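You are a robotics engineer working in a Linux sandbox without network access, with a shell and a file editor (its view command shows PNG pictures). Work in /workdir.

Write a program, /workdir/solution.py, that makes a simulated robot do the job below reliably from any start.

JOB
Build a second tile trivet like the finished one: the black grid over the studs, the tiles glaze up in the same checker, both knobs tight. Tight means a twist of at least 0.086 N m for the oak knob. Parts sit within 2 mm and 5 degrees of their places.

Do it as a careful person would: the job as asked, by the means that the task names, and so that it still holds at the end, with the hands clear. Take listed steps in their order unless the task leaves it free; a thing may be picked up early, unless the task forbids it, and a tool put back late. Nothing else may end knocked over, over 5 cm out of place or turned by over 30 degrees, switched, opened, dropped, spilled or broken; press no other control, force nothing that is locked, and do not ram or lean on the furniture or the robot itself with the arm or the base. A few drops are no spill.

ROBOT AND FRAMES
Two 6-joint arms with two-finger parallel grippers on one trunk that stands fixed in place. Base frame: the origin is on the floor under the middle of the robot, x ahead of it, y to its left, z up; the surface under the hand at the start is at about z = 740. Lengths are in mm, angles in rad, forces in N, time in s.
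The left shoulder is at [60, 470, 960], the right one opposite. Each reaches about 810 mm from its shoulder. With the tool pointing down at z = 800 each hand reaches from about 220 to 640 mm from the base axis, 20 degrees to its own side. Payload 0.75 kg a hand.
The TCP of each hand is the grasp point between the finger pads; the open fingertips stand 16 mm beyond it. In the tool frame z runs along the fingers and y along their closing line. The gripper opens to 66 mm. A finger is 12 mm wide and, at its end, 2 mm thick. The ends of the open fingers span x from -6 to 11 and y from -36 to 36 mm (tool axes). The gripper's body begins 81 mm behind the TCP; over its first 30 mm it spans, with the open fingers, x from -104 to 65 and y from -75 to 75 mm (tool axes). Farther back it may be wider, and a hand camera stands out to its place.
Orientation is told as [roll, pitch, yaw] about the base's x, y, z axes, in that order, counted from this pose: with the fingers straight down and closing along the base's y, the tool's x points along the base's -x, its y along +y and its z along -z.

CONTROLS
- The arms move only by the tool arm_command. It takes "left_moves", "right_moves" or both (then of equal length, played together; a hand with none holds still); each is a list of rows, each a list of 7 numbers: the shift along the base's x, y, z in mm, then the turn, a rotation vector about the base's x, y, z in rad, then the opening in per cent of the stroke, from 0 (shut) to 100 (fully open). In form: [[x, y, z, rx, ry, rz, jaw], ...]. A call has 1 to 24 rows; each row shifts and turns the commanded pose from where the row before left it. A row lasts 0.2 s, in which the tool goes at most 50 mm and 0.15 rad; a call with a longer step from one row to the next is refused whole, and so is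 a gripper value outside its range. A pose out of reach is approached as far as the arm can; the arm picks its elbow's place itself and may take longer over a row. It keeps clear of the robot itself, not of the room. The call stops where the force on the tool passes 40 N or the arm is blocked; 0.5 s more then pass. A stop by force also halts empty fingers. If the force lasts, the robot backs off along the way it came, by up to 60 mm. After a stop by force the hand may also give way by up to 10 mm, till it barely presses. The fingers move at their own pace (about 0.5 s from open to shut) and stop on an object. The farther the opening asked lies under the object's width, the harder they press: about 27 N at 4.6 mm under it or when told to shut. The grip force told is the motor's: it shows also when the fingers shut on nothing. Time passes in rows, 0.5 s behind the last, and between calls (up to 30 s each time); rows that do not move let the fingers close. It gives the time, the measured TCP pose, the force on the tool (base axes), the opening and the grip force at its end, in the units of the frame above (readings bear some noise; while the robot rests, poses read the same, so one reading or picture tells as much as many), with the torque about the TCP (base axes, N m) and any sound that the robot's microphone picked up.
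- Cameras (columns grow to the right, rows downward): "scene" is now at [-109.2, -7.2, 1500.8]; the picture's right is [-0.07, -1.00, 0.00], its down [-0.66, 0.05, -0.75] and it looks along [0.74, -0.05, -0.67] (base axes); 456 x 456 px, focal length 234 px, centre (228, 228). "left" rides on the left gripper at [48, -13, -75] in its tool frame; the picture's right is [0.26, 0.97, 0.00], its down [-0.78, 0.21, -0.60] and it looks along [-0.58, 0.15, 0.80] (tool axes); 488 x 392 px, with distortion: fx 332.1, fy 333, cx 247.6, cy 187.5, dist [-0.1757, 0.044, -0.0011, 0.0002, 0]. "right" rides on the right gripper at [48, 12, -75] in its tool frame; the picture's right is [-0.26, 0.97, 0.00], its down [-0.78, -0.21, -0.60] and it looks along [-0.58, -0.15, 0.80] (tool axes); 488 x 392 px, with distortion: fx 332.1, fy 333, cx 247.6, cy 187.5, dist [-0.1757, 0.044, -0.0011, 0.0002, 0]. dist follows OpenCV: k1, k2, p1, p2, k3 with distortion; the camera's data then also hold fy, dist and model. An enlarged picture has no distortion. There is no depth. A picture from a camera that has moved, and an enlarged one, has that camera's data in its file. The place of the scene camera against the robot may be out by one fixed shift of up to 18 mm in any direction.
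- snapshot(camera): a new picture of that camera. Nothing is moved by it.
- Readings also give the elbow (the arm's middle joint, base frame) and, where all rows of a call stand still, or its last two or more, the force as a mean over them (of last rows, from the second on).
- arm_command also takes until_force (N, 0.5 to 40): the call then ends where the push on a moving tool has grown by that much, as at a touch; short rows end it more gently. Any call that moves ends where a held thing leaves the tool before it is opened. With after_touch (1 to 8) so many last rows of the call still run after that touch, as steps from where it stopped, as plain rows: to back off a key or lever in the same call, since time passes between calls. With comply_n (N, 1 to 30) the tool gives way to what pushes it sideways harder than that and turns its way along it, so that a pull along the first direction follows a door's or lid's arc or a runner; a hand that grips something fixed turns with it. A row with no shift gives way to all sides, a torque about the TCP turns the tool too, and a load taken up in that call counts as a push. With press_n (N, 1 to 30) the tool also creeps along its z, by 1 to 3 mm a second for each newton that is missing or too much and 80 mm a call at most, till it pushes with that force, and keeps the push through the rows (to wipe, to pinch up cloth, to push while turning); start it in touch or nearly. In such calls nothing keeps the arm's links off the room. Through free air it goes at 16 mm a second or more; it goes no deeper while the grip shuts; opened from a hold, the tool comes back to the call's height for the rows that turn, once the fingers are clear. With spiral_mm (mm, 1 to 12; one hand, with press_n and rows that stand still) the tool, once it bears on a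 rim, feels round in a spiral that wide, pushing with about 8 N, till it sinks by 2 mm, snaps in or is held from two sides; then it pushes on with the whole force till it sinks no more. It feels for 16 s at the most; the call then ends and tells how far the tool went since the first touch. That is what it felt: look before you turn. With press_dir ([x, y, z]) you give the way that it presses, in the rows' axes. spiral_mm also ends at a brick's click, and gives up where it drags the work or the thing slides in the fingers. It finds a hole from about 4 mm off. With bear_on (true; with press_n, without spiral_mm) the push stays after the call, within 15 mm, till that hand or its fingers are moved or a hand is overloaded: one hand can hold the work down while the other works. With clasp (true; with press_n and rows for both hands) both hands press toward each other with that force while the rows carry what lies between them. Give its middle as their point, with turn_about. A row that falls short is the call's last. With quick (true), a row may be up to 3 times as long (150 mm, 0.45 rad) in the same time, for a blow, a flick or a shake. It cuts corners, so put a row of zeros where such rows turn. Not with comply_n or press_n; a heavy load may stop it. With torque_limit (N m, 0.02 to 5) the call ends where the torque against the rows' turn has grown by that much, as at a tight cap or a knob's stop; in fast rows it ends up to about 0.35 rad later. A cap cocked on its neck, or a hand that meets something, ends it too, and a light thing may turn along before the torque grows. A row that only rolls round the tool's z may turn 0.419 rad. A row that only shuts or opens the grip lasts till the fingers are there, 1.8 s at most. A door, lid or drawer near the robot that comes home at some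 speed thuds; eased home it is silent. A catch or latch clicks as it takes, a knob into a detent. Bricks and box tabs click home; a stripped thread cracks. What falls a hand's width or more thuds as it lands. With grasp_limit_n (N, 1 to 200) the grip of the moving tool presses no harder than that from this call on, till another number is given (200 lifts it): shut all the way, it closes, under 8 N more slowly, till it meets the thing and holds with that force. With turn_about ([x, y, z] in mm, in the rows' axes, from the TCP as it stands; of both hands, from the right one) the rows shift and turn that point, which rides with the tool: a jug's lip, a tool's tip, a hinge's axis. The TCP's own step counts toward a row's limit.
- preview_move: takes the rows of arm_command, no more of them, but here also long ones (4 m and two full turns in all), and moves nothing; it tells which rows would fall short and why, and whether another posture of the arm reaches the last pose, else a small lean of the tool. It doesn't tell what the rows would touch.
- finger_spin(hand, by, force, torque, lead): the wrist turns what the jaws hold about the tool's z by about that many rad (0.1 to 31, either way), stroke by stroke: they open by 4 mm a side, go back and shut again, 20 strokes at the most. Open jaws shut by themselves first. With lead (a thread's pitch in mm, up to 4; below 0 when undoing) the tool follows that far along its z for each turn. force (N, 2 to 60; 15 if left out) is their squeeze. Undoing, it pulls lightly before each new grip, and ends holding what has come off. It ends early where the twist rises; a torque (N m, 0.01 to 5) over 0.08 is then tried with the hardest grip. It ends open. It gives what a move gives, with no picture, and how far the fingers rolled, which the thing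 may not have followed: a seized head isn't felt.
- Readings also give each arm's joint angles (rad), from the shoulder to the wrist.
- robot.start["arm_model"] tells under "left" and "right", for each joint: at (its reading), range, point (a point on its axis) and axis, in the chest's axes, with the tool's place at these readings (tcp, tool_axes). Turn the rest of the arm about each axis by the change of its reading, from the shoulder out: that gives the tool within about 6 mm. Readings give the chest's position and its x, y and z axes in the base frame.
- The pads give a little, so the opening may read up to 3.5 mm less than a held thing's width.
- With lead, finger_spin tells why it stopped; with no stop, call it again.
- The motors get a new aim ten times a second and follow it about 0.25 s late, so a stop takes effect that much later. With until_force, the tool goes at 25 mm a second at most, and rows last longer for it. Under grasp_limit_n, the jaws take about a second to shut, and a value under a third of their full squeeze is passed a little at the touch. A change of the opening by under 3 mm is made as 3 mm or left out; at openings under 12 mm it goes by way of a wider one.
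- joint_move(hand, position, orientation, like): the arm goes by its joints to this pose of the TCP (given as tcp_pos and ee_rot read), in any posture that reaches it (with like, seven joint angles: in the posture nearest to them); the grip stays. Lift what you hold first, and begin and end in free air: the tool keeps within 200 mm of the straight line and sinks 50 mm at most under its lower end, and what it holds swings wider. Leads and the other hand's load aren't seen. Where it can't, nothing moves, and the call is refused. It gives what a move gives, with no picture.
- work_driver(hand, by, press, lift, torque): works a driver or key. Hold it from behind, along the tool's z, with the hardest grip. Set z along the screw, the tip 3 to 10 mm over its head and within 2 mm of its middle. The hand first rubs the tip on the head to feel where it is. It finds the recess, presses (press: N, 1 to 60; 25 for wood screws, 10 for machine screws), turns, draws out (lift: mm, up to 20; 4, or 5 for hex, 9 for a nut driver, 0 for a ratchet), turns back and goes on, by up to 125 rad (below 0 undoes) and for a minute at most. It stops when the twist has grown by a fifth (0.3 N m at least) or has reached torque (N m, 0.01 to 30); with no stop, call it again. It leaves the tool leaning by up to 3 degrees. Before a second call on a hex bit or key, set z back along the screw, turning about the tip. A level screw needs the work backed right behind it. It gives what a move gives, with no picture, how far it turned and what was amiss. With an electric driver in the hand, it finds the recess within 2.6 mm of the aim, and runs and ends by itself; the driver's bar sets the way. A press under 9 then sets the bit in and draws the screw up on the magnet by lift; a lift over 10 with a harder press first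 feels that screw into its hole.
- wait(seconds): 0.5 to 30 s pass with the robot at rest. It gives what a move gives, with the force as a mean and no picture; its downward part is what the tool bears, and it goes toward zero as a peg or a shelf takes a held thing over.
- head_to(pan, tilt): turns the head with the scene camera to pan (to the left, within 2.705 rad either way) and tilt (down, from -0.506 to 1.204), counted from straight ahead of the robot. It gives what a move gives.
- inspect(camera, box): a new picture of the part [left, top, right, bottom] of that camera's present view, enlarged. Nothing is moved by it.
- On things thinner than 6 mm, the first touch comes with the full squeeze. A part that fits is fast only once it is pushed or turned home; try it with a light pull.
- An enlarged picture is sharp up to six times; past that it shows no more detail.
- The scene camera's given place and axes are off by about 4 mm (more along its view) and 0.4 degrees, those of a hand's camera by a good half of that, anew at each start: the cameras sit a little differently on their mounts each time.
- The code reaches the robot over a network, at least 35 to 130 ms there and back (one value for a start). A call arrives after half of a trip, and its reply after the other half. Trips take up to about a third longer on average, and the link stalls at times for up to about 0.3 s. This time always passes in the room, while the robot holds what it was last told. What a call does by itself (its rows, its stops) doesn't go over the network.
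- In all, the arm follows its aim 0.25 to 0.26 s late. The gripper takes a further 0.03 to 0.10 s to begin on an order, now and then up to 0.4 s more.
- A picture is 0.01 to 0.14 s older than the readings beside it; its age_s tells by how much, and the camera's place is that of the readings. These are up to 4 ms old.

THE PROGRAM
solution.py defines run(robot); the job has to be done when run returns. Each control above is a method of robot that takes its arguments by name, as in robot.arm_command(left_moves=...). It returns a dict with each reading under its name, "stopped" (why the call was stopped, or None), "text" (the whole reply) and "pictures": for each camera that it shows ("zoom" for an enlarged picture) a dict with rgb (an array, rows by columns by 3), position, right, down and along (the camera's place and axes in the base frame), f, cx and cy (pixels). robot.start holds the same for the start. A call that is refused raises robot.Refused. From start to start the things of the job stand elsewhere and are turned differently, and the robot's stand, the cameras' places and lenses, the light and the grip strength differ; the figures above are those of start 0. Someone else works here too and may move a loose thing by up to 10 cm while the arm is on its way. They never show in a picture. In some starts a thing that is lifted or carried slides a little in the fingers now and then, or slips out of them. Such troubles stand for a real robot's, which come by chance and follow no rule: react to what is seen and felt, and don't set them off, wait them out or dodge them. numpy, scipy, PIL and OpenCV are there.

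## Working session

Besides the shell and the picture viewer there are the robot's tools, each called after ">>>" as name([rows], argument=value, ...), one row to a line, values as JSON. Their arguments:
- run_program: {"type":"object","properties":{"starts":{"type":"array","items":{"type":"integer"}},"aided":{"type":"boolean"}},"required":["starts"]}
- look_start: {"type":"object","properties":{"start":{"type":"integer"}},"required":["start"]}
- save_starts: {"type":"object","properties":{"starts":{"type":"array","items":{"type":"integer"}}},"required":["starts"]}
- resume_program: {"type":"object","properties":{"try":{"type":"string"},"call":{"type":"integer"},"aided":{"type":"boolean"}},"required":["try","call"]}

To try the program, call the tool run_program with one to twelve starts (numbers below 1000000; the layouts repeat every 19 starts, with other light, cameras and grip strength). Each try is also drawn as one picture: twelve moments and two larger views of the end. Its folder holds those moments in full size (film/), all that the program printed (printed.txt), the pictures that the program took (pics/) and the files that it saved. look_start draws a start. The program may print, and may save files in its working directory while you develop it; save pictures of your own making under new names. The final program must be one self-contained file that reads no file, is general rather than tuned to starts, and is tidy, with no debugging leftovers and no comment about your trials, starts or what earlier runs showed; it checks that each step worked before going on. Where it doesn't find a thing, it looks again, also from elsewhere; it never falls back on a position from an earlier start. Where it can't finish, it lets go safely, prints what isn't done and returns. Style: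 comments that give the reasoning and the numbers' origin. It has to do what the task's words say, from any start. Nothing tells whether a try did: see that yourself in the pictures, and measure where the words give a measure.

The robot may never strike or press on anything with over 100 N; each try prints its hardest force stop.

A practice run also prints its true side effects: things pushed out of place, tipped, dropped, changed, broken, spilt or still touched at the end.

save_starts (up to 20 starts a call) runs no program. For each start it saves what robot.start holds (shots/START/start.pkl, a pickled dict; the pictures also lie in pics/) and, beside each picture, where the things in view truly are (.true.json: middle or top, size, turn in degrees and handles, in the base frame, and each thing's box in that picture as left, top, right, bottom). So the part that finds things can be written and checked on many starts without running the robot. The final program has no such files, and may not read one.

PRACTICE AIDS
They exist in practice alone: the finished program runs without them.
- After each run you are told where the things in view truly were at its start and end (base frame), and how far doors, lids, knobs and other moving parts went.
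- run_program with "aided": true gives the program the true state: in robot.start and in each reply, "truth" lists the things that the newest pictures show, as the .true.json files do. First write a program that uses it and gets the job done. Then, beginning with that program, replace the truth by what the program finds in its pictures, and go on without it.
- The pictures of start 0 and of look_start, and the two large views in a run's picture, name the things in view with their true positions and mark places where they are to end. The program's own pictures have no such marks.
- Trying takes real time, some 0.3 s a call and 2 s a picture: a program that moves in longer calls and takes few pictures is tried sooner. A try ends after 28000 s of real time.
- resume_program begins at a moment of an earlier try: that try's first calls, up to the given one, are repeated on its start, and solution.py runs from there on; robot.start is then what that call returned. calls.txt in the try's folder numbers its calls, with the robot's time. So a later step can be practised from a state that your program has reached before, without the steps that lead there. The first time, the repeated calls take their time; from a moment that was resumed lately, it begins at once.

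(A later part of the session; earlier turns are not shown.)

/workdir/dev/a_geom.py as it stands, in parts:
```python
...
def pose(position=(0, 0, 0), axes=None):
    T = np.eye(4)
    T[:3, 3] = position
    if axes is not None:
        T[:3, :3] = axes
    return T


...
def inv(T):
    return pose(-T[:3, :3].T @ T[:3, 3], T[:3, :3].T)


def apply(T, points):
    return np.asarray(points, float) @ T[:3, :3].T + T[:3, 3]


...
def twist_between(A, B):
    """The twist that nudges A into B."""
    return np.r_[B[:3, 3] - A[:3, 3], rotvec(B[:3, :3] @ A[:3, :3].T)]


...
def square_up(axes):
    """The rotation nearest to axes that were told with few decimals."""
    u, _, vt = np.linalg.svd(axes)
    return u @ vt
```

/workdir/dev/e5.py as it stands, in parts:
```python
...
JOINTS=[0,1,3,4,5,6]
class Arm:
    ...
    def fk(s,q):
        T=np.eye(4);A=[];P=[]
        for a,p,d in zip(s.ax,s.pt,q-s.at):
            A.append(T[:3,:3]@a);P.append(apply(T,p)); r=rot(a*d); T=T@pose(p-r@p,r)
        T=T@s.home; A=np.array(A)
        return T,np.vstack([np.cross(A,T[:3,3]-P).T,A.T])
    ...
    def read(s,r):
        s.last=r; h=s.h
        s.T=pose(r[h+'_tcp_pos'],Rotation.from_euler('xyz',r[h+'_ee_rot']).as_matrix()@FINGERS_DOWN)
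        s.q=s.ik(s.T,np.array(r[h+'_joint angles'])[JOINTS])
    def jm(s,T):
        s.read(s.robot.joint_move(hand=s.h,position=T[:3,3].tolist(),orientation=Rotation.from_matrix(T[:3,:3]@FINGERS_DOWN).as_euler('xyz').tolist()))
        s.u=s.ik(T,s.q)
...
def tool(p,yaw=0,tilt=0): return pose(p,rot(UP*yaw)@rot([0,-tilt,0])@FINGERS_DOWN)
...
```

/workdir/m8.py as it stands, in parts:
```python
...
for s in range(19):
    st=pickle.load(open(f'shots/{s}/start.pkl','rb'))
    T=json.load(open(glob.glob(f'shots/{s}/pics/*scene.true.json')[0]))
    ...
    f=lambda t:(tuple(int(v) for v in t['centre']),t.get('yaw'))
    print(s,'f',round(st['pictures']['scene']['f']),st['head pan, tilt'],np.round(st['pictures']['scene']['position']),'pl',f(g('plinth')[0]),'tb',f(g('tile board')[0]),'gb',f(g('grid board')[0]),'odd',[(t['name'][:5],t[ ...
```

```bash
cd /workdir && cat dev/a_geom.py > solution.py && sed -n '1,/^def tool/p' dev/e5.py >> solution.py && cat >> solution.py <<'E'
def run(robot):
    np.set_printoptions(suppress=True,linewidth=200); log=[]
    A={h:Arm(robot,h) for h in('left','right')}
    A['right'].jm(tool([300,-450,1000])); a=A['left']; a.jm(tool([350,400,950]))
    def to(u,hold=0):
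        rows=[twist_between(a.fk(a.u)[0],a.fk(u)[0]).tolist()+[100]]+[[0]*6+[100]]*hold
        a.read(robot.arm_command(left_moves=rows)); a.u=u.copy()
        log.append((a.u.copy(),a.q.copy(),np.array(a.last['left_joint angles'])[JOINTS],a.last['left_ft_force'],a.last['clock']))
    a.jm(tool([380,40,850],-1.3,.2)); u0=a.u.copy(); q0=a.q.copy()
    for j in range(6):
        st=[1.5,4,3,1.5,1.5,1.5][j]/1000
        seq=list(range(1,10))+list(range(8,-10,-1))+list(range(-8,1))
        out=[]
        for k in seq:
            u=u0.copy(); u[j]+=k*st; qa=a.q; to(u); out.append((a.q-q0)*1000)
        out=np.array(out); print('joint',j,'step',st*1000,' '.join(f'{v:.1f}' for v in out[:,j]),'| others span',np.ptp(out,axis=0).round(1))
    for j in (0,3,4,5):
        out=[]
        for k in (8,0,-8,0,12,0,-12,0,20,0,-20,0):
            u=u0.copy(); u[j]+=k/1000; to(u); out.append((a.q-q0)[j]*1000)
        print('jump',j,np.round(out,1))
    for j in (1,2):
        out=[]
        for k in (30,0,-30,0,40,0,-40,0):
            u=u0.copy(); u[j]+=k/1000; to(u); out.append((a.q-q0)*1000)
        print('jump',j,np.round(out,1).T)
    pickle.dump(log,open('log.pkl','wb'))
E
```

```text
(no output)
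```

>>> run_program(starts=[15], aided=true)

```text
start 15: the program ran to its end; ended at 224 s after 283 calls; force stops 0; side effects: none; picture: runs/010_start15/film.png
truly, at the start (base frame, mm): bare oak plinth middle [472.0, 25.0, 758.0], turned 0.0 degrees; black tile grid middle [483.0, -294.0, 764.0], turned -102.0 degrees; green tile middle [426.0, 329.0, 756.0], turned -94.0 degrees; cream tile middle [426.0, 181.0, 756.0], turned -89.0 degrees; green tile middle [426.0, 255.0, 756.0], turned -87.0 degrees; cream tile middle [500.0, 181.0, 756.0], turned -86.0 degrees; green tile middle [500.0, 329.0, 756.0], turned -91.0 degrees; cream tile middle [500.0, 255.0, 756.0], turned -93.0 degrees; green tile middle [574.0, 255.0, 756.0], turned -90.0 degrees; cream tile middle [574.0, 181.0, 756.0], turned -92.0 degrees; green tile middle [589.0, 325.0, 756.0], turned 38.0 degrees; oak knob middle [369.0, -524.0, 756.0], turned 155.0 degrees; oak knob middle [526.0, -439.0, 765.0], turned -102.0 degrees; tile board middle [500.0, 255.0, 744.0], turned -90.0 degrees; grid board middle [483.0, -294.0, 750.0], turned -102.0 degrees
truly, at the end (base frame, mm): bare oak plinth middle [472.0, 25.0, 758.0], turned 0.0 degrees; black tile grid middle [483.0, -294.0, 764.0], turned -102.0 degrees; green tile middle [426.0, 329.0, 756.0], turned -94.0 degrees; cream tile middle [426.0, 181.0, 756.0], turned -89.0 degrees; green tile middle [426.0, 255.0, 756.0], turned -87.0 degrees; cream tile middle [500.0, 181.0, 756.0], turned -86.0 degrees; green tile middle [500.0, 329.0, 756.0], turned -91.0 degrees; cream tile middle [500.0, 255.0, 756.0], turned -93.0 degrees; green tile middle [574.0, 255.0, 756.0], turned -90.0 degrees; cream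 tile middle [574.0, 181.0, 756.0], turned -92.0 degrees; green tile middle [589.0, 325.0, 756.0], turned 38.0 degrees; oak knob middle [369.0, -524.0, 756.0], turned 155.0 degrees; oak knob middle [526.0, -439.0, 765.0], turned -102.0 degrees; tile board middle [500.0, 255.0, 744.0], turned -90.0 degrees; grid board middle [483.0, -294.0, 750.0], turned -102.0 degrees; finished tile trivet middle [780.0, 41.0, 769.0], turned -112.0 degrees
joint 0 step 1.5 0.1 0.0 -0.5 0.6 0.7 0.8 0.9 2.7 8.4 8.3 8.3 7.1 7.3 7.2 4.7 3.6 2.2 1.7 -1.2 -2.0 -3.2 -4.8 -8.1 -9.8 -12.1 -13.8 -15.9 -15.8 -15.9 -15.9 -15.9 -15.1 -12.6 -10.1 -5.3 -5.5 | others span [24.3  7.3 11.1  7.1  9.8 13.6]
joint 1 step 4.0 7.3 7.9 15.2 15.4 16.8 28.7 29.7 29.2 38.4 38.4 38.6 38.4 38.2 37.8 38.2 37.6 36.1 35.7 28.2 27.9 16.0 15.6 14.8 7.2 6.8 -4.3 -5.5 -6.4 -6.9 -7.1 -7.3 -7.0 -8.1 -7.8 -5.4 2.4 | others span [ 1.8 46.7  6.8  9.  16.1  6. ]
joint 2 step 3.0 -9.1 -9.0 -9.8 -4.7 3.6 4.6 11.4 16.9 16.8 17.1 16.9 15.0 8.1 7.0 -2.4 -3.7 -4.1 -5.5 -11.4 -15.3 -19.8 -20.7 -23.8 -25.6 -28.0 -29.0 -33.4 -30.7 -35.0 -34.7 -30.1 -28.1 -23.0 -13.1 -16.3 -15.8 | others span [ 1.7  6.6 52.1  7.5 15.1  5.9]
joint 3 step 1.5 -1.6 3.6 2.5 2.5 3.7 3.7 4.3 4.2 9.6 8.5 8.5 8.5 8.6 8.6 2.9 3.0 3.0 3.4 3.4 3.1 -3.7 -3.7 -3.7 -3.7 -4.8 -11.3 -11.9 -11.9 -10.7 -10.7 -12.4 -9.5 -9.6 -9.6 1.2 -0.8 | others span [ 1.   2.2  5.4 22.   7.   8.3]
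joint 4 step 1.5 2.4 2.4 -0.6 -1.0 10.0 10.5 10.0 9.6 9.2 8.7 12.2 12.0 12.0 12.2 11.8 3.1 2.9 2.9 2.9 3.1 3.3 -5.9 -7.7 -7.5 -7.5 -7.5 -6.9 -6.7 -6.3 -6.0 -6.0 -6.3 -6.3 -10.0 0.7 -2.3 | others span [ 1.1  3.1  6.4  5.7 22.3  6.2]
joint 5 step 1.5 -6.5 -6.5 -6.6 2.0 2.2 2.2 2.2 2.2 2.2 2.4 2.4 2.4 0.0 0.0 0.0 0.2 -1.3 -1.2 -1.2 -1.2 -1.2 -9.2 -9.2 -9.3 -9.3 -13.0 -13.0 -12.9 -12.8 -12.9 -12.9 -12.9 -8.1 -8.0 -6.0 -5.8 | others span [ 1.   1.   2.7  4.1  2.  15.3]
jump 0 [  0.5   0.7  -7.5  -4.5   7.8   3.  -12.5  -5.7  13.9   0.4 -22.2  -5.1]
jump 3 [  2.    1.8  -9.9   0.8   9.4   9.4  -3.3  -3.2  18.3   7.3 -23.2   1.5]
jump 4 [ 13.6   0.7   1.3  -1.9   6.3   6.3  -4.2  -5.4  16.2   7.3 -13.4  -8.6]
jump 5 [  4.5  -1.1  -5.1  -9.7   3.9   0.4 -17.6 -16.8   4.7  -1.4 -23.8 -11.6]
jump 1 [[ -3.4  -3.8  -3.   -3.   -3.2  -3.3  -2.9  -2.9]
 [ 31.8  30.9  -0.8  -0.8  35.6  30.5  -8.8   1.1]
 [-13.1 -11.9 -11.2 -12.4  -8.4  -9.3 -10.3 -10.4]
 [  3.7   1.8   1.6   1.5   0.9   1.4   0.6   0.6]
 [  1.2   2.4  -0.3   0.8  -6.3  -1.2   1.   -0.2]
 [-11.6  -4.9  -3.   -2.9  -3.5  -5.4  -2.8  -4.6]]
jump 2 [[ -3.3  -3.2  -3.4  -2.9  -3.5  -3.1  -3.8  -3. ]
 [  4.1   4.9   5.8   5.5   4.4   3.9   6.8   5.5]
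 [  7.4  -6.4 -32.6 -14.4  24.1  -0.5 -41.4 -16. ]
 [  1.8   1.5  -0.4  -1.2  -0.   -0.4   2.2  -0.2]
 [  4.5   5.5   1.9  -1.3  -0.3  -0.2   1.9  -4.8]
 [ -5.   -5.9  -5.   -5.5  -5.3  -5.   -6.4  -4.1]]
```

```bash
cd /workdir && cat > m9.py <<'E'
import pickle,numpy as np
np.set_printoptions(suppress=True,linewidth=200)
L=pickle.load(open('runs/010_start15/log.pkl','rb'))
u0=L[0][0].copy(); u0[0]-=.0015
for i in list(range(0,20))+list(range(180,200)):
    u,q,r,f,c=L[i]; print(i,c,((u-u0)*1000).round(1),((r-u0)*1000).round(0),((q-r)*1000).round(1),f)
E
python3 m9.py; sed -n 5,9p runs/010_start15/calls.txt | cut -c1-400
```

```text
0 5.6 [1.5 0.  0.  0.  0.  0. ] [ 4.  5. 18. -2. -3.  6.] [-0.1  0.3 -0.4 -0.1  0.3  0. ] [-5.9, 8.9, 1.3]
1 6.3 [3. 0. 0. 0. 0. 0.] [ 4.  5. 17. -2. -3.  6.] [-0.2  1.2 -1.1 -0.2  1.1  0. ] [-4.0, 5.7, 1.7]
2 7.1 [4.5 0.  0.  0.  0.  0. ] [ 4.  7. 17. -2. -3.  6.] [-0.7 -0.7 -0.9  1.  -0.9 -1.2] [-8.3, 9.6, 1.3]
3 7.9 [6. 0. 0. 0. 0. 0.] [ 4.  9. 13.  3. -2. -5.] [ 0.4 -1.3  0.5 -1.9  0.2  2.9] [-8.8, 10.8, -0.1]
4 8.7 [7.5 0.  0.  0.  0.  0. ] [ 4.  9. 11.  3. -0. -5.] [ 0.5 -0.6  1.2 -1.9 -1.2  3. ] [-7.9, 11.4, 0.2]
5 9.4 [9. 0. 0. 0. 0. 0.] [ 4.  9. 11.  3. -0. -5.] [ 0.6 -0.5  0.7 -2.  -0.8  3.2] [-5.4, 6.4, 1.1]
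6 10.2 [10.5  0.   0.   0.   0.   0. ] [ 4.  9. 11.  3. -0. -5.] [ 0.7 -0.2  0.2 -2.  -0.6  3.4] [-5.2, 7.2, 0.9]
7 11.0 [12.  0.  0.  0.  0.  0.] [ 6.  9. 11.  3. -0. -3.] [ 0.5  1.  -1.7 -0.7  0.6 -0.5] [-5.8, 7.9, 1.2]
8 11.9 [13.5  0.   0.   0.   0.   0. ] [13.  9. 10. -4. -0. -1.] [-0.8  1.2 -0.4  0.8  1.3 -1.7] [-6.9, 8.5, -0.1]
9 12.7 [12.  0.  0.  0.  0.  0.] [13. 11. 10.  0.  2. -1.] [-1.  -0.1 -1.6  0.6  1.3 -1. ] [-8.4, 10.3, 1.3]
10 13.5 [10.5  0.   0.   0.   0.   0. ] [13. 11.  8.  0.  4. -3.] [-1.   0.2 -0.2  1.  -0.2 -1.1] [-4.3, 5.4, 1.0]
11 14.2 [9. 0. 0. 0. 0. 0.] [11. 11.  8.  1.  4. -5.] [-0.1  0.2 -0.   0.7 -1.2 -0.7] [-7.9, 8.9, -0.5]
12 15.0 [7.5 0.  0.  0.  0.  0. ] [11. 11.  8.  0. -3. -3.] [ 0.1 -0.2 -1.  -1.1  1.6  1.1] [1.2, -1.7, 1.6]
13 15.8 [6. 0. 0. 0. 0. 0.] [11. 11.  8.  0. -3. -3.] [-0.  -0.3 -0.5 -1.   1.2  1. ] [1.0, -1.1, 1.9]
14 16.6 [4.5 0.  0.  0.  0.  0. ] [ 9. 11.  8.  0. -3. -3.] [-0.5 -0.3  0.9 -0.6 -0.1 -0.8] [-0.1, 0.6, 2.2]
15 17.3 [3. 0. 0. 0. 0. 0.] [ 7. 11.  8.  0.  2. -1.] [ 0.3 -0.4  0.5 -1.6  0.6  0.6] [-6.8, 8.2, 0.0]
16 18.1 [1.5 0.  0.  0.  0.  0. ] [ 6. 11.  8.  0.  5. -1.] [-0.   0.5 -1.  -0.3  0.9 -1.4] [-4.2, 5.3, 0.8]
17 18.9 [0. 0. 0. 0. 0. 0.] [ 6. 11.  8. -2.  5. -1.] [-0.6  1.1 -1.3  1.7  0.7 -1. ] [-4.3, 4.9, 1.4]
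18 19.6 [-1.5  0.   0.   0.   0.   0. ] [ 2. 12.  8. -2. -0. -1.] [ 0.6 -1.1  0.3 -0.3 -1.2  1.2] [0.3, -1.3, 1.7]
19 20.6 [-3.  0.  0.  0.  0.  0.] [ 2. 12.  8. -2. -0. -1.] [-0.2 -1.1  0.7 -0.1 -1.5  0.3] [-1.6, 0.0, 1.4]
180 146.5 [0.  0.  0.  0.  0.  1.5] [-0. 16. 10.  0. -2.  1.] [ 1.1 -0.3 -0.1 -0.6  0.5  0.3] [-0.7, 0.7, 1.0]
181 147.3 [0. 0. 0. 0. 0. 3.] [-0. 16. 10.  0. -2.  1.] [ 1.1 -0.3 -0.1 -0.6  0.5  0.3] [-0.5, 1.0, 0.3]
182 148.1 [0.  0.  0.  0.  0.  4.5] [-0. 16. 10.  0. -2.  1.] [ 1.  -0.1 -0.5 -0.6  0.7  0.1] [-0.5, 0.0, 0.6]
183 148.8 [0. 0. 0. 0. 0. 6.] [-0. 16. 10. -2. -2.  9.] [ 0.9 -0.6  0.5 -0.1 -0.4  0.7] [-0.2, -0.6, 0.7]
184 149.6 [0.  0.  0.  0.  0.  7.5] [-0. 16. 10. -2. -2.  9.] [ 1.  -0.3 -0.  -0.1 -0.2  0.9] [0.3, 0.0, 0.7]
185 150.4 [0. 0. 0. 0. 0. 9.] [-0. 16. 10. -2. -2.  9.] [ 1.  -0.3 -0.  -0.1 -0.2  0.9] [-0.1, 0.6, -0.3]
186 151.2 [ 0.   0.   0.   0.   0.  10.5] [-0. 16. 10. -2. -2.  9.] [ 1.  -0.3 -0.  -0.1 -0.2  0.9] [-0.1, -0.6, 0.5]
187 151.9 [ 0.  0.  0.  0.  0. 12.] [-0. 16. 10. -2. -2.  9.] [ 1.  -0.5 -0.1 -0.1  0.1  0.9] [0.6, -0.1, 0.5]
188 152.7 [ 0.   0.   0.   0.   0.  13.5] [-0. 16. 10. -2. -2.  9.] [ 1.  -0.5 -0.1 -0.1  0.1  0.9] [-0.1, 0.5, -0.5]
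189 153.5 [ 0.  0.  0.  0.  0. 12.] [-0. 16. 10. -2. -2.  9.] [ 1.2 -0.2 -0.6 -0.1  0.3  1.1] [-0.4, -0.1, 0.9]
190 154.3 [ 0.   0.   0.   0.   0.  10.5] [-0. 16. 10. -2. -2.  9.] [ 1.2 -0.2 -0.6 -0.1  0.3  1.1] [0.5, -0.3, -0.3]
191 155.0 [0. 0. 0. 0. 0. 9.] [-0. 16. 10. -2. -2.  9.] [ 1.2 -0.2 -0.6 -0.1  0.3  1.1] [0.4, 0.7, -0.4]
192 155.8 [0.  0.  0.  0.  0.  7.5] [-0. 16. 10. -2. -2.  9.] [ 1.  -0.1 -0.7  0.3  0.5 -1.2] [-0.4, 0.3, 0.1]
193 156.6 [0. 0. 0. 0. 0. 6.] [ 2. 16. 10. -2. -2.  9.] [-1.  -0.1 -0.7  0.3  0.5 -1.2] [0.7, -0.6, -0.4]
194 157.4 [0.  0.  0.  0.  0.  4.5] [ 2. 16. 10. -2. -2.  9.] [-1.  -0.1 -0.7  0.3  0.5 -1.2] [-0.2, -1.2, -0.2]
195 158.1 [0. 0. 0. 0. 0. 3.] [ 2. 16. 10. -2. -2.  9.] [-0.9  0.1 -1.2  0.2  0.7 -1.1] [0.4, -0.8, 1.1]
196 158.9 [0.  0.  0.  0.  0.  1.5] [ 2. 16. 10. -2. -2.  6.] [-0.3 -0.2 -0.6 -1.5 -0.2  0.5] [-1.0, 1.6, -0.1]
197 159.7 [0. 0. 0. 0. 0. 0.] [ 2. 16. 10. -2. -2.  6.] [-0.3 -0.4 -0.7 -1.5  0.   0.5] [-0.5, 1.8, -0.6]
198 160.4 [ 0.   0.   0.   0.   0.  -1.5] [ 2. 16. 10. -2. -2.  6.] [-0.3 -0.4 -0.7 -1.5  0.   0.5] [-1.4, 0.9, -0.7]
199 161.2 [ 0.  0.  0.  0.  0. -3.] [ 2. 16. 10. -2. -2.  6.] [-0.3  0.1 -1.5 -1.5  0.4  0.5] [-2.1, 1.1, 0.6]
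5 6.3 s arm_command
6 7.1 s arm_command
7 7.9 s arm_command
8 8.7 s arm_command
9 9.4 s arm_command
```

```bash
cd /workdir && cat > m10.py <<'E'
import pickle,numpy as np,cv2,sys
sys.path.insert(0,'dev')
from a_geom import *
L=[e for e in pickle.load(open('runs/009_start15/log.pkl','rb')) if e['tag']=='f']
ims=[]
for e in L[:2]+L[3:4]:
    p=e['pic']; C=pose(p['position'],square_up(np.array([p['right'],p['down'],p['along']]).T)); M=inv(e['T'])@C
    print(e['h'],e['w'],M[:3,3].round(2),M[:3,:3].T.round(4).tolist())
    im=(255*(p['rgb']/255.)**.55).astype(np.uint8)[...,::-1]; im=cv2.resize(im,None,fx=2,fy=2,interpolation=cv2.INTER_CUBIC)
    def pj(X):
        X=apply(inv(M),X); u,_=cv2.projectPoints(X.reshape(-1,1,3),np.zeros(3),np.zeros(3),np.array([[p['f'],0,p['cx']],[0,p['fy'],p['cy']],[0,0,1]]),np.array(p['dist'])); return u[:,0]*2
    for s in(-1,1):
        for z in(16,6,-4,-14,-24,-34,-44):
            for u,x in zip(pj([[x,s*e['w']/2,z] for x in(-18,-12,-6,0,6,12,18)]),(-18,-12,-6,0,6,12,18)):
                cv2.circle(im,(int(u[0]),int(u[1])),2,(0,255,0) if x==0 else (255,0,255),-1)
    ims.append(im)
cv2.imwrite('v/a.png',np.hstack(ims[:2]))
E
python3 m10.py
```

```text
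left 66.0 [ 47.83 -12.61 -74.99] [[0.2561, 0.9666, -0.0014], [-0.7761, 0.2048, -0.5964], [-0.5762, 0.1538, 0.8027]]
left 40.0 [ 47.83 -12.51 -75.  ] [[0.257, 0.9664, -0.0012], [-0.7761, 0.2057, -0.5961], [-0.5758, 0.1541, 0.8029]]
right 66.0 [ 47.9   12.53 -75.13] [[-0.2558, 0.9667, -0.0004], [-0.776, -0.2056, -0.5963], [-0.5765, -0.1522, 0.8028]]
```

View /workdir/v/a.png

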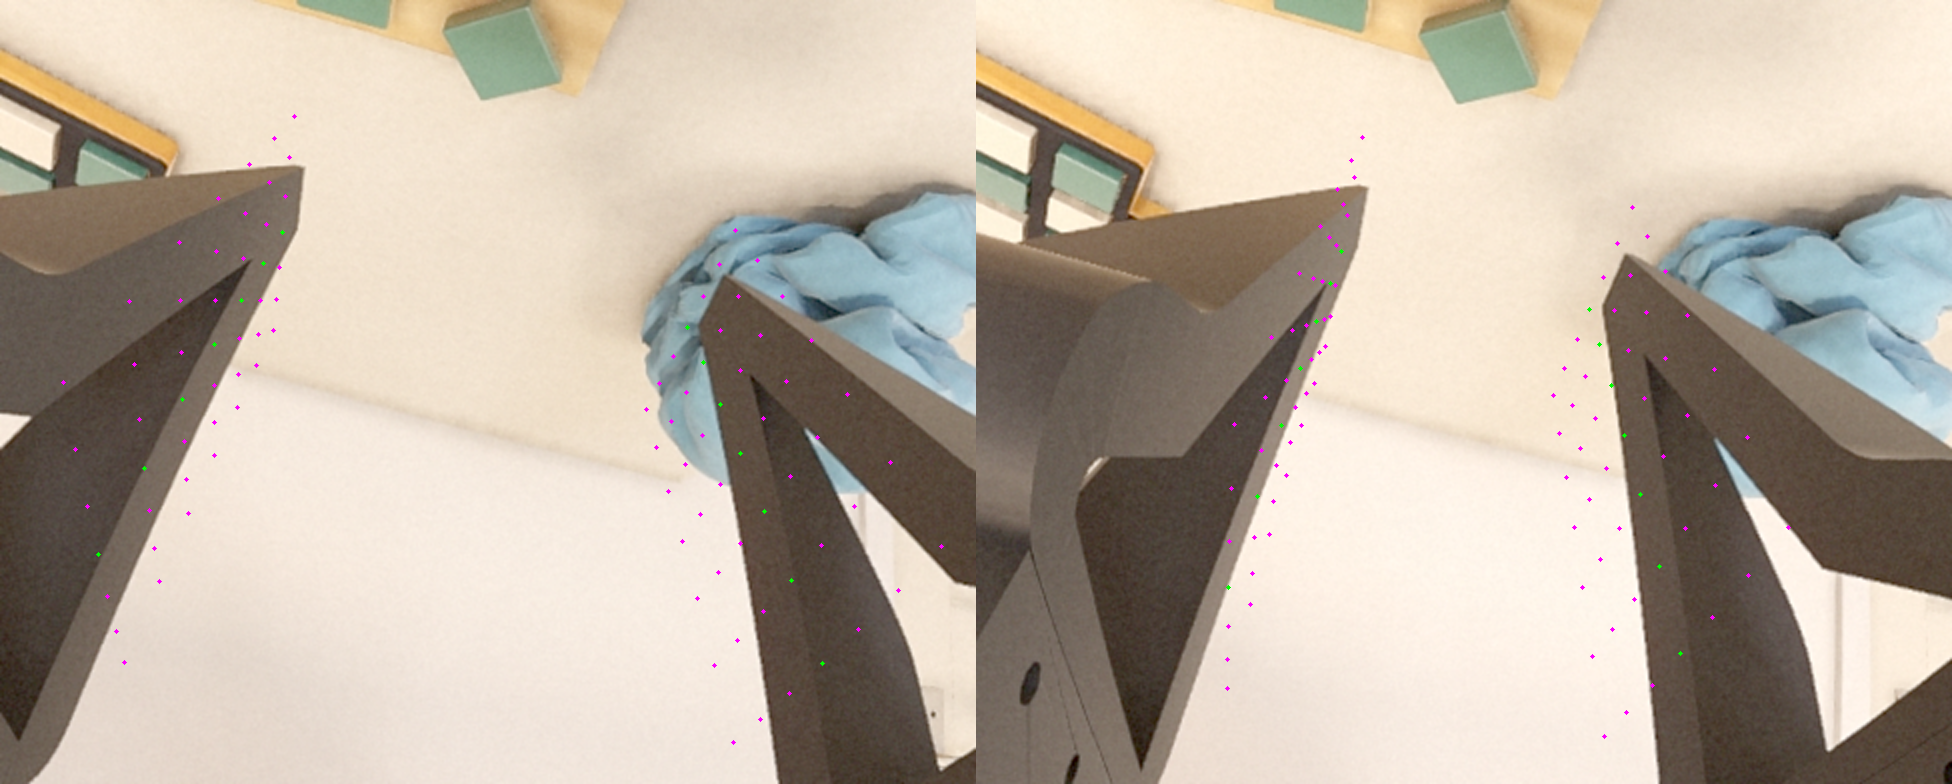

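```bash
cd /workdir && cat > dev/a_geom.py <<'E'
import cv2
import numpy as np
from scipy.ndimage import maximum_filter
from scipy.spatial import ConvexHull
from scipy.spatial.transform import Rotation

# ---------------------------------------------------------------- geometry
# Poses are 4x4 matrices in mm; a twist is [shift, rotation vector].

AHEAD, LEFT, UP = np.eye(3)
QUARTER = np.pi / 2
FINGERS_DOWN = np.diag([-1.0, 1.0, -1.0])   # the tool's axes at roll = pitch = yaw = 0


def rot(vector):
    return Rotation.from_rotvec(vector).as_matrix()


def rotvec(matrix):
    return Rotation.from_matrix(matrix).as_rotvec()


def pose(position=(0, 0, 0), axes=None):
    T = np.eye(4)
    T[:3, 3] = position
    if axes is not None:
        T[:3, :3] = axes
    return T


def flat_pose(x, y, z, yaw):
    return pose((x, y, z), rot(UP * yaw))


def inv(T):
    return pose(-T[:3, :3].T @ T[:3, 3], T[:3, :3].T)


def apply(T, points):
    return np.asarray(points, float) @ T[:3, :3].T + T[:3, 3]


def nudged(T, twist):
    """T shifted, and turned about its own origin, by a twist in the outer axes."""
    return pose(T[:3, 3] + twist[:3], rot(twist[3:]) @ T[:3, :3])


def raised(T, height):
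    return pose(T[:3, 3] + UP * height, T[:3, :3])


def twist_between(A, B):
    """The twist that nudges A into B."""
    return np.r_[B[:3, 3] - A[:3, 3], rotvec(B[:3, :3] @ A[:3, :3].T)]


def yaw_of(T):
    return np.arctan2(T[1, 0], T[0, 0])


def tilt_of(T):
    return np.arccos(np.clip(T[2, 2], -1, 1))


def wrap(angle, period=2 * np.pi):
    return (angle + period / 2) % period - period / 2


def norm(v):
    return np.linalg.norm(v, axis=-1)


def unit(v):
    return v / np.maximum(norm(v), 1e-9)[..., None]


def dot(a, b):
    return (a * b).sum(-1)


def skew(v):
    return np.cross(np.eye(3), v)


def square_up(axes):
    """The rotation nearest to axes that were told with few decimals."""
    u, _, vt = np.linalg.svd(axes)
    return u @ vt


E
cat > dev/b_shapes.py <<'E'
# ---------------------------------------------------------------- the parts
# Sizes in mm, measured in enlarged pictures. A part's frame lies in the middle of its
# underside, with z up and x along its length.

TABLE = 740.0            # height of the table top; the filter bends the robot's errors round it
BOARD = 9.0              # thickness of the two boards on which the parts are laid out
RAILS = 21.0             # height over the table at which the grid lies on its board
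BODY, LENGTH, TAB = 172.0, 250.0, 48.0     # plinth and grid: square body, length and width over the tabs
PLINTH_TOP = 18.0
STUD_X, STUD_TOP = 107.0, 37.0
GRID_TOP, PITCH, POCKET = 6.0, 56.0, 41.3
TILE, TILE_TOP = 40.0, 14.0
HEAD_RADIUS, STEM_RADIUS, STEM_TOP, KNOB_TOP = 15.0, 9.0, 16.0, 33.0
POCKETS = [(i, j) for i in (-1, 0, 1) for j in (-1, 0, 1)]


class Shape:
    """A rigid shape: samples along its rounded edges, and convex solids that fill it.

    tint weighs the logarithms of red, green and blue so that the shape scores higher than
    what lies round it; None where no such weighing exists.
    """

    def __init__(self, tint, narrowest, creases=False):
        self.tint, self.narrowest, self.creases = tint, narrowest, creases
        self.samples = np.zeros((0, 11))     # core point, both faces' normals, radius, solid
        self.solids, self.corners = [], []

    def add_solid(self, corners):
        self.corners.append(np.array(corners, float))
        self.solids.append(np.unique(ConvexHull(corners).equations.round(6), axis=0))

    def add_block(self, x0, x1, half_width, height):
        self.add_solid([(x, y, z) for x in (x0, x1) for y in (-half_width, half_width)
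                        for z in (0, height)])

    def add_edge(self, start, end, face, other_face, radius, count):
        """An edge of the latest solid, told by where its two faces would meet unrounded."""
        share = (np.arange(count)[:, None] + 0.5) / count
        points = (1 - share) * start + share * end - radius * (np.asarray(face) + other_face)
        rest = np.r_[face, other_face, radius, len(self.solids) - 1]
        self.samples = np.vstack([self.samples, np.c_[points, np.tile(rest, (count, 1))]])

    def add_wall(self, middle, normal, width, height, radius, step):
        """The upper and lower edge of an upright wall."""
        along = np.cross(UP, normal) * width / 2
        for z, face in ((0, -UP), (height, UP)):
            self.add_edge(middle - along + UP * z, middle + along + UP * z, face, normal, radius,
                          max(2, round(width / step)))

    def outline(self, eye):
        """Edge samples that face the eye: point, tangent, way out, whether it is a silhouette, solid."""
        core, face, other = np.split(self.samples[:, :9], 3, axis=1)
        ray, tangent = unit(eye - core), unit(np.cross(face, other))
        facing = np.c_[dot(face, ray), dot(other, ray)] > 0
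        rim = facing[:, 0] != facing[:, 1]
        out = unit(np.cross(tangent, ray))
        out *= np.sign(dot(out, face + other))[:, None]
        points = core + self.samples[:, 9:10] * np.where(rim[:, None], out, unit(face + other))
        keep = rim | (facing.all(1) & self.creases)
        return points[keep], tangent[keep], out[keep], rim[keep], self.samples[keep, 10]

    def hides(self, points, eye, own=None):
        """Which points' rays to the eye pass through the shape (but for each point's own solid)."""
        hidden = np.zeros(len(points), bool)
        for index, planes in enumerate(self.solids):
            # The top is lowered a little, so that what rests on it stays in view.
            depth = points @ planes[:, :3].T + planes[:, 3] + 0.7 * planes[:, 2] - 0.2
            slope = (eye - points) @ planes[:, :3].T + 1e-12
            enter = np.where(slope < 0, -depth / slope, 0).max(1)
            leave = np.where(slope > 0, -depth / slope, 1).min(1)
            hidden |= (np.maximum(enter, 0) < leave) & (own != index)
        return hidden


SIDES = [AHEAD, LEFT, -AHEAD, -LEFT]
ORANGE, BLACK, GREEN = (1.0, 0.0, -1.0), (-0.4, -0.2, 0.0), (-1.0, 1.0, 0.0)


def plate_shape(tint, height, radius, pockets):
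    """The plinth or the grid. The walls are told without their rounded corners."""
    shape = Shape(tint, PITCH - POCKET if pockets else TAB)
    shape.add_block(-BODY / 2, BODY / 2, BODY / 2, height)
    for s in (-1, 1):
        shape.add_wall(s * LEFT * BODY / 2, s * LEFT, BODY - 16, height, radius, 6)
        for t in (-1, 1):
            shape.add_wall(np.array([s * BODY / 2, t * (BODY + TAB - 4) / 4, 0]), s * AHEAD,
                           (BODY - TAB) / 2 - 12, height, radius, 6)
    for i, j in pockets:
        for side in SIDES:
            shape.add_wall(np.array([i, j, 0]) * PITCH - side * POCKET / 2, side, POCKET - 6,
                           height, radius, 7)
    for s in (-1, 1):
        shape.add_block(s * BODY / 2, s * LENGTH / 2, TAB / 2, height)
        shape.add_wall(s * AHEAD * LENGTH / 2, s * AHEAD, TAB - 24, height, radius, 4)
        for t in (-1, 1):
            shape.add_wall(np.array([s * (BODY + LENGTH - 16) / 4, t * TAB / 2, 0]), t * LEFT,
                           (LENGTH - BODY) / 2 - 16, height, radius, 5)
    return shape


def tile_shape(tint):
    shape = Shape(tint, TILE, creases=True)
    shape.add_block(-TILE / 2, TILE / 2, TILE / 2, TILE_TOP)
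    for side, neighbour in zip(SIDES, SIDES[1:] + SIDES[:1]):
        shape.add_wall(side * TILE / 2, side, TILE - 6, TILE_TOP, 1.0, 3)
        corner = (side + neighbour) * TILE / 2
        shape.add_edge(corner + 2 * UP, corner + (TILE_TOP - 2) * UP, side, neighbour, 1.0, 4)
    return shape


def knob_shape():
    """Stem and head: two upright cylinders with rounded rims."""
    shape = Shape(ORANGE, 2 * STEM_RADIUS)
    round_about = [rot(UP * a) @ AHEAD for a in np.arange(32) * np.pi / 16]
    for radius, low, high, rims in ((STEM_RADIUS, 0, STEM_TOP, [(0, -UP, 0.5)]),
                                    (HEAD_RADIUS, STEM_TOP, KNOB_TOP,
                                     [(STEM_TOP, -UP, 2.0), (KNOB_TOP, UP, 4.0)])):
        shape.add_solid([way * radius + UP * z for way in round_about[::2] for z in (low, high)])
        for z, face, rounding in rims:
            for way in round_about:
                shape.add_edge(way * radius + UP * z, way * radius + UP * z, face, way, rounding, 1)
        # A cylinder's flank is four edges, each rounded with the whole radius.
        for side, neighbour in zip(SIDES, SIDES[1:] + SIDES[:1]):
            corner = (side + neighbour) * radius
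            shape.add_edge(corner + UP * (low + 2), corner + UP * (high - 3), side, neighbour, radius, 5)
    return shape


PLINTH_SHAPE = plate_shape(ORANGE, PLINTH_TOP, 1.0, [])
GRID_SHAPE = plate_shape(BLACK, GRID_TOP, 0.3, POCKETS)
TILE_SHAPES = {'green': tile_shape(GREEN), 'cream': tile_shape(None)}
KNOB_SHAPE = knob_shape()


E
cat > dev/c_view.py <<'E'
# ---------------------------------------------------------------- pictures

class View:
    """One picture with its lens."""

    def __init__(self, picture):
        axes = np.array([picture['right'], picture['down'], picture['along']]).T
        self.told = pose(picture['position'], square_up(axes))
        self.focal = np.array([picture['f'], picture.get('fy', picture['f'])])
        self.centre = np.array([picture['cx'], picture['cy']]) - 0.5   # OpenCV counts from pixel middles
        self.lens = picture.get('dist')
        self.colour = cv2.GaussianBlur(picture['rgb'].astype(np.float32), (0, 0), 0.7)
        self.log = np.log(self.colour + 10)     # the 10 keeps the grain of black things small
        self.free = np.zeros(self.colour.shape[:2], np.uint8)
        self.free[3:-3, 3:-3] = 1

    def pixels(self, points):
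        depth = np.maximum(points[..., 2], 1.0)
        x, y = points[..., 0] / depth, points[..., 1] / depth
        if self.lens is not None:
            k1, k2, p1, p2, k3 = self.lens
            r = x * x + y * y
            gain = 1 + r * (k1 + r * (k2 + r * k3))
            x, y = (x * gain + 2 * p1 * x * y + p2 * (r + 2 * x * x),
                    y * gain + 2 * p2 * x * y + p1 * (r + 2 * y * y))
        return np.clip(np.stack([x, y], -1) * self.focal + self.centre, -9000, 9000)

    def cover(self, points, margin):
        """Leave out what a convex thing with these corners covers."""
        hull = cv2.convexHull(self.pixels(points).round().astype(np.int32))
        cv2.fillConvexPoly(self.free, hull, 0)
        cv2.polylines(self.free, [hull], True, 0, 2 * margin)


def sample(image, pixels, method=cv2.INTER_LINEAR):
    """The image at a table of pixels; nought outside."""
    return cv2.remap(image, pixels.astype(np.float32), None, method)


class Outline:
    """What a camera should see of a shape that stands at the pose T in the camera's frame."""

    def __init__(self, view, shape, T, others):
        eye = inv(T)[:3, 3]
        points, tangent, out, rim, own = shape.outline(eye)
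        shown = ~shape.hides(points, eye, own)
        for other, place in others:
            into = inv(place) @ T
            shown &= ~other.hides(apply(into, points), apply(into, eye))
        self.lever, tangent, out = (v[shown] @ T[:3, :3].T for v in (points, tangent, out))
        self.rim = rim[shown]
        points = self.lever + T[:3, 3]
        self.pixels = view.pixels(points)
        lens = np.stack([view.pixels(points + 0.01 * way) - self.pixels for way in np.eye(3)], -1) / 0.01
        self.tangent = unit(np.einsum('nij,nj->ni', lens, tangent))
        self.normal = self.tangent @ [[0, 1], [-1, 0]]
        self.normal *= np.sign(np.einsum('ni,nij,nj->n', self.normal, lens, out))[:, None]
        pull = np.einsum('ni,nij->nj', self.normal, lens)
        self.slope = np.c_[pull, np.cross(self.lever, pull)]   # pixels outward per unit of twist


def contrast(view, shape, pixels, normal, rim, reach):
    """For each trial (a row of pixels), how well its edges part the shape from its surroundings."""
    image = view.log if shape.tint is None else view.log @ np.float32(shape.tint)
    image = cv2.GaussianBlur(image, (0, 0), reach / 3)
    step = sample(image, pixels - reach * normal) - sample(image, pixels + reach * normal)
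    score = np.tanh(norm(step) / 0.2) if shape.tint is None else np.tanh(step / 0.4) * rim
    return (score * sample(view.free, pixels, cv2.INTER_NEAREST)).mean(1)


def search(view, shape, T, spread, others):
    """A rough pose: try many poses within the spread, keep the best, narrow down, and repeat."""
    random = np.random.default_rng(0)
    root = np.linalg.cholesky(spread)
    mean, width = np.zeros(6), 1.3 * np.eye(6)
    for _ in range(12):
        centre = nudged(T, root @ mean)
        seen = Outline(view, shape, centre, others)
        if len(seen.pixels) < 8:
            break
        doubt = np.median(norm(seen.slope @ root @ width))
        if doubt < 1.0:
            break
        trials = mean + random.standard_normal((500, 6)) @ width.T
        twists = (trials - mean) @ root.T
        few = slice(None, None, 1 + len(seen.pixels) // 160)
        points = (np.einsum('hij,nj->hni', rot(twists[:, 3:]), seen.lever[few])
                  + (centre[:3, 3] + twists[:, :3])[:, None])
        reach = np.clip(0.7 * doubt, 2.0, max(2.0, 0.3 * shape.narrowest * view.focal[0] / T[2, 3]))
        score = contrast(view, shape, view.pixels(points), seen.normal[few], seen.rim[few], reach)
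        best = trials[np.argsort(0.004 * dot(trials, trials) - score)[:30]]
        mean, width = best.mean(0), np.linalg.cholesky(np.cov(best.T) + 0.05 * width @ width.T)
    return nudged(T, root @ mean)


def find_edges(view, shape, seen, reach):
    """Along each sample's normal: how far off the likeliest edge lies, and how much it counts."""
    steps = np.arange(-2 * reach - 1, 2 * reach + 1.1, 0.5)
    line = seen.pixels[:, None] + steps[:, None] * seen.normal[:, None]
    profile = sum(sample(view.colour, line + k * seen.tangent[:, None], cv2.INTER_CUBIC)
                  for k in (-1.5, 0, 1.5)) / 3
    strength = norm(profile[:, 2:] - profile[:, :-2])
    before, here, after = strength[:, :-2], strength[:, 1:-1], strength[:, 2:]
    # Grain makes steps of about 2 levels a pixel; from 10 on an edge is a plain one.
    worth = (here >= before) * (here > after) * here ** 2 / (here ** 2 + 6.0 ** 2)
    if shape.tint is not None:
        tinted = np.log(np.maximum(profile, 0) + 10) @ shape.tint
        worth *= np.where((tinted[:, 4:] > tinted[:, :-4]) & seen.rim[:, None], 0.2, 1.0)
    rows = np.arange(len(worth))
    k = (worth * np.exp(-0.5 * (steps[2:-2] / reach) ** 2)).argmax(1)
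    a, b, c = before[rows, k], here[rows, k], after[rows, k]
    offset = steps[k + 2] + np.clip(0.25 * (a - c) / np.minimum(a - 2 * b + c, -1e-6), -0.25, 0.25)
    free = sample(view.free, seen.pixels[:, None], cv2.INTER_NEAREST)[:, 0] > 0
    return offset, worth[rows, k] * free, free


def match(view, shape, T, spread, others):
    """Fit a shape's edges to a picture, starting from the pose T with the covariance spread.

    Gives the pose, its covariance and the share of the outline in view that lies on edges.
    """
    fitted, prior = search(view, shape, T, spread, others), np.linalg.inv(spread)
    for reach in (3.0, 3.0, 2.0, 1.5, 1.5):
        seen = Outline(view, shape, fitted, others)
        if len(seen.pixels) < 12:
            return T, spread, 0.0
        offset, worth, free = find_edges(view, shape, seen, reach)
        if free.sum() < 12:
            return T, spread, 0.0
        # A crease is a soft change of shade, less sure than a silhouette. Samples on one edge share
        # their errors, so that many of them count as about 30 with half a pixel of noise each.
        trust = worth * np.where(seen.rim, 1.0, 0.3) * min(1.0, 30 / free.sum()) / 0.5 ** 2
        twist, back = np.zeros(6), twist_between(fitted, T)
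        for _ in range(4):
            miss = offset - seen.slope @ twist
            weighted = seen.slope.T * (trust / (1 + (miss / (0.4 * reach)) ** 2))
            information = weighted @ seen.slope + prior
            twist = np.linalg.solve(information, weighted @ offset + prior @ back)
        fitted = nudged(fitted, twist)
    support = np.mean((np.minimum(2 * worth, 1) * (abs(miss) < 1.0))[free])
    return fitted, np.linalg.inv(information), support


E
cat > dev/d_belief.py <<'E'
# ---------------------------------------------------------------- what is known where

class Belief:
    """A Kalman filter over the errors of all frames: the arms' joints, the cameras and the parts.

    Every picture of a part ties that part to a camera, so that the joints' offsets, which put a
    hand several degrees off its readings, come out along with the places of the parts.
    """

    def __init__(self):
        self.frames, self.cov = [], np.zeros((0, 0))

    def add(self, frame, sigmas):
        """Enter a frame; gives the place of its errors in the filter."""
        self.frames.append(frame)
        self.cov = np.pad(self.cov, (0, len(sigmas)))
        span = slice(len(self.cov) - len(sigmas), len(self.cov))
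        self.blur(span, sigmas)
        return span

    def blur(self, span, sigmas, keep=1.0):
        """Add doubt to some errors, after keeping only a share of what they were."""
        self.cov[span] *= keep
        self.cov[:, span] *= keep
        self.cov[span, span] += np.diag(np.square(sigmas))

    def relation(self, camera, part):
        """The part's pose in the camera's frame, and how the errors twist it."""
        C, T = camera.pose, part.pose
        shift, turn = np.split(part.motion() - camera.motion(), 2)
        back = C[:3, :3].T
        return inv(C) @ T, np.vstack([back @ (shift - skew(T[:3, 3]) @ turn), back @ turn])

    def measure(self, camera, part, fitted, fitted_cov):
        """Take over a fit that was made with this filter's own spread as its prior."""
        _, slope = self.relation(camera, part)
        spread = slope @ self.cov @ slope.T
        gain = self.cov @ slope.T @ np.linalg.inv(spread)
        for _ in range(3):      # a large correction is not quite linear
            errors = gain @ twist_between(inv(camera.pose) @ part.pose, fitted)
            for frame in self.frames:
                frame.correct(errors[frame.span])
        self.cov -= gain @ (spread - fitted_cov) @ gain.T
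        self.cov = (self.cov + self.cov.T) / 2


class Body:
    """A camera or a part: a frame that stands in the room or rides on another."""

    def __init__(self, belief, local, sigmas, parent=None, shape=None):
        self.belief, self.local, self.parent, self.shape = belief, local, parent, shape
        self.span = belief.add(self, sigmas)

    @property
    def pose(self):
        return self.local if self.parent is None else self.parent.pose @ self.local

    @property
    def position(self):
        return self.pose[:3, 3]

    def correct(self, twist):
        self.local = nudged(self.local, twist)

    def motion(self):
        """How each error in the filter shifts (at the base's origin) and turns this frame."""
        if self.parent is None:
            axes, motion = np.eye(3), np.zeros((6, len(self.belief.cov)))
        else:
            axes, motion = self.parent.pose[:3, :3], self.parent.motion()
        motion[:, self.span] = np.block([[axes, skew(self.position) @ axes], [0 * axes, axes]])
        return motion

    def put(self, T, sigmas, parent=None):
        """Start anew from the pose T, riding on parent; the sigmas count in the parent's axes."""
        self.parent, self.local = parent, T if parent is None else inv(parent.pose) @ T
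        self.belief.blur(self.span, sigmas, keep=0.0)

    def loosen(self, sigmas):
        self.belief.blur(self.span, sigmas)

    def fit(self, view, camera, others=()):
        """Match this part in a picture, where the others may hide it; nothing is taken over yet."""
        T, slope = self.belief.relation(camera, self)
        blockers = [(other.shape, inv(camera.pose) @ other.pose) for other in others if other is not self]
        return match(view, self.shape, T, slope @ self.belief.cov @ slope.T, blockers)


def lying(shift, yaw, height=0.3, tilt=0.002):
    """The sigmas of something that lies on a level surface."""
    return [shift, shift, height, tilt, tilt, yaw]


E
cat > lib.py <<'E'
import glob,pickle,sys,time
for f in sorted(glob.glob('/workdir/dev/[a-f]_*.py')): exec(compile(open(f).read(),f,'exec'))
np.set_printoptions(suppress=True,linewidth=200,precision=2)
def canvas(view,sc=1): return cv2.resize(view.colour.clip(0,255).astype(np.uint8),None,fx=sc,fy=sc,interpolation=cv2.INTER_CUBIC)[...,::-1].copy()
def draw(im,view,shape,T,others=(),sc=1,col=(255,0,255)):
    o=Outline(view,shape,T,others)
    if not len(o.pixels): return
    fr=sample(view.free,o.pixels[:,None],cv2.INTER_NEAREST)[:,0]
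    for u,f in zip((o.pixels+.5)*sc-.5,fr):
        if f: cv2.circle(im,(int(u[0]*16),int(u[1]*16)),12,col,-1,cv2.LINE_AA,4)
def tile_images(ims,cols):
    H=max(i.shape[0] for i in ims);W=max(i.shape[1] for i in ims)
    ims=[cv2.copyMakeBorder(i,0,H-i.shape[0],0,W-i.shape[1],0) for i in ims]
    while len(ims)%cols: ims.append(ims[0]*0)
    return np.vstack([np.hstack(ims[i:i+cols]) for i in range(0,len(ims),cols)])
SETS=sorted(glob.glob('/workdir/runs/008_start*'),key=lambda s:int(s.split('start')[1]))
E
cat > m11.py <<'E'
from lib import *
# finger model: edge points from all open-finger pictures, joint fit
from scipy.optimize import least_squares
pics=[]
for s in range(19):
    st=pickle.load(open(f'shots/{s}/start.pkl','rb'))
    for h in('left','right'): pics.append(((s,h),st['pictures'][h],pose(st[h+'_tcp_pos'],Rotation.from_euler('xyz',st[h+'_ee_rot']).as_matrix()@FINGERS_DOWN),st[h+'_width']))
for e in pickle.load(open('runs/009_start15/log.pkl','rb')):
    if e['tag']=='f' and e['w']>30: pics.append(((15,e['h']),e['pic'],e['T'],e['w']))
def lines(m,w):
    x0,x1,t,a,ay,c,cy,y0=m; out=[]
    for s in(-1,1):
        f=lambda x,y,z:np.array([x,s*(w/2+y),z])
        out+=[(f(x0-a*3,y0+ay*3,13),f(x0-a*40,y0+ay*40,-24),f(0,0,0)-f(1,0,0),14),(f(x0+1.5,y0,16),f(x1-1.5,y0,16),np.array([0,0,1.]),6),(f(x1+c*2,t+cy*2,14),f(x1+c*22,t+cy*22,-6),np.array([1.,0,.3]),12)]
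    return out
def pts(v,M,m,w):
    P=[];N=[]
    for a,b,o,n in lines(m,w):
        X=a+(b-a)*((np.arange(n)+.5)/n)[:,None]; u=v.pixels(apply(inv(M),X)); d=unit(v.pixels(apply(inv(M),X+.01*(b-a)))-u); nn=d@[[0,1],[-1,0]]
        nn*=np.sign(dot(nn,v.pixels(apply(inv(M),X+.1*o))-u))[:,None]; P.append(u);N.append(nn)
    return np.vstack(P),np.vstack(N)
V=[View(p[1]) for p in pics]; M0=[inv(p[2])@v.told for p,v in zip(pics,V)]
keys=sorted(set(p[0] for p in pics)); D={k:np.zeros(6) for k in keys}
m=np.array([0,9,1.,.15,0,.2,.45,0]); sg=np.array([2,2,2,.004,.004,.004])
for rad in(14,10,6,4,3,2,2):
    obs=[]
    for p,v,M in zip(pics,V,M0):
        u,n=pts(v,nudged(M,D[p[0]]),m,p[3]); o=np.arange(-rad,rad+.1,.5); pr=sample(v.colour,u[:,None]+o[:,None]*n[:,None],cv2.INTER_CUBIC).mean(-1)
        g=pr[:,2:]-pr[:,:-2]; k=np.clip(g.argmax(1),1,g.shape[1]-2); i=np.arange(len(k)); a,b,c=g[i,k-1],g[i,k],g[i,k+1]
        off=o[k+1]+np.clip(.25*(a-c)/np.minimum(a-2*b+c,-1e-6),-.5,.5); obs.append((u+off[:,None]*n,b>12))
    def res1(j,m,d):
        u,n=pts(V[j],nudged(M0[j],d),m,pics[j][3]); return dot(u-obs[j][0],n)*obs[j][1]
    for it in range(3):
        K=len(keys); H=np.zeros((8+6*K,)*2); g=np.zeros(8+6*K); R=[]
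        for j,p in enumerate(pics):
            d=D[p[0]]; r=res1(j,m,d); J=np.array([(res1(j,m+1e-4*e,d)-r)/1e-4 for e in np.eye(8)]+[(res1(j,m,d+1e-5*e)-r)/1e-5 for e in np.eye(6)]).T
            w=1/(1+(r/(rad/4))**2); idx=np.r_[0:8,8+6*keys.index(p[0])+np.arange(6)]; H[np.ix_(idx,idx)]+=J.T*w@J; g[idx]+=J.T@(w*r); R.append(r[obs[j][1]])
        pr=np.r_[[.01,.01,.01,1,1e6,1,1,1e4],np.tile(1/sg**2,K)]; x=np.r_[m*np.array([0,0,0,0,1,0,0,1]),np.concatenate([D[k] for k in keys])]
        dx=-np.linalg.solve(H+np.diag(pr),g+pr*x); m+=dx[:8]
        for i,k in enumerate(keys): D[k]=D[k]+dx[8+6*i:14+6*i]
    R=np.concatenate(R); print(rad,m.round(3).tolist(),np.median(abs(R)),np.mean(abs(R)<.7))
for h in('left','right'):
    A=np.array([D[k] for k in keys if k[1]==h])*[1,1,1,1e3,1e3,1e3]; print(h,A.mean(0),A.std(0))
ims=[]
for j in(0,1,6,9,39,41):
    im=canvas(V[j],1.3); u,n=pts(V[j],nudged(M0[j],D[pics[j][0]]),m,pics[j][3])
    for q in (u+.5)*1.3-.5: cv2.circle(im,(int(q[0]*16),int(q[1]*16)),18,(255,0,255),-1,cv2.LINE_AA,4)
    ims.append(im)
cv2.imwrite('v/a.png',tile_images(ims,3))
E
python3 m11.py
```

```text
14 [-1.376, 9.909, -3.238, 0.185, 0.011, 0.219, 0.368, 0.009] 0.330474039473619 0.7771058315334773
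10 [-1.306, 10.035, -3.897, 0.187, 0.011, 0.222, 0.381, 0.007] 0.3504175982044069 0.7886435331230284
6 [-1.221, 9.967, -3.649, 0.188, 0.009, 0.23, 0.354, 0.004] 0.3426792178883896 0.791705069124424
4 [-1.14, 9.972, -3.688, 0.19, 0.008, 0.227, 0.367, 0.002] 0.3557801567455344 0.7693726937269373
3 [-1.015, 9.867, -3.234, 0.195, 0.006, 0.223, 0.38, 0.001] 0.3527229093620214 0.7505805852299118
2 [-0.879, 9.526, -1.782, 0.205, 0.003, 0.218, 0.386, 0.0] 0.3107272776589908 0.7375352775164629
2 [-0.876, 9.378, -1.17, 0.21, 0.002, 0.212, 0.406, 0.001] 0.23988132344421995 0.7810150375939849
left [ 0.19 -0.17  0.09  3.85 -0.11 -3.16] [1.68 1.31 2.11 1.39 0.81 1.7 ]
right [-0.19 -0.01  0.19 -1.65  0.16  0.95] [1.65 1.38 1.73 1.22 0.78 1.06]
```

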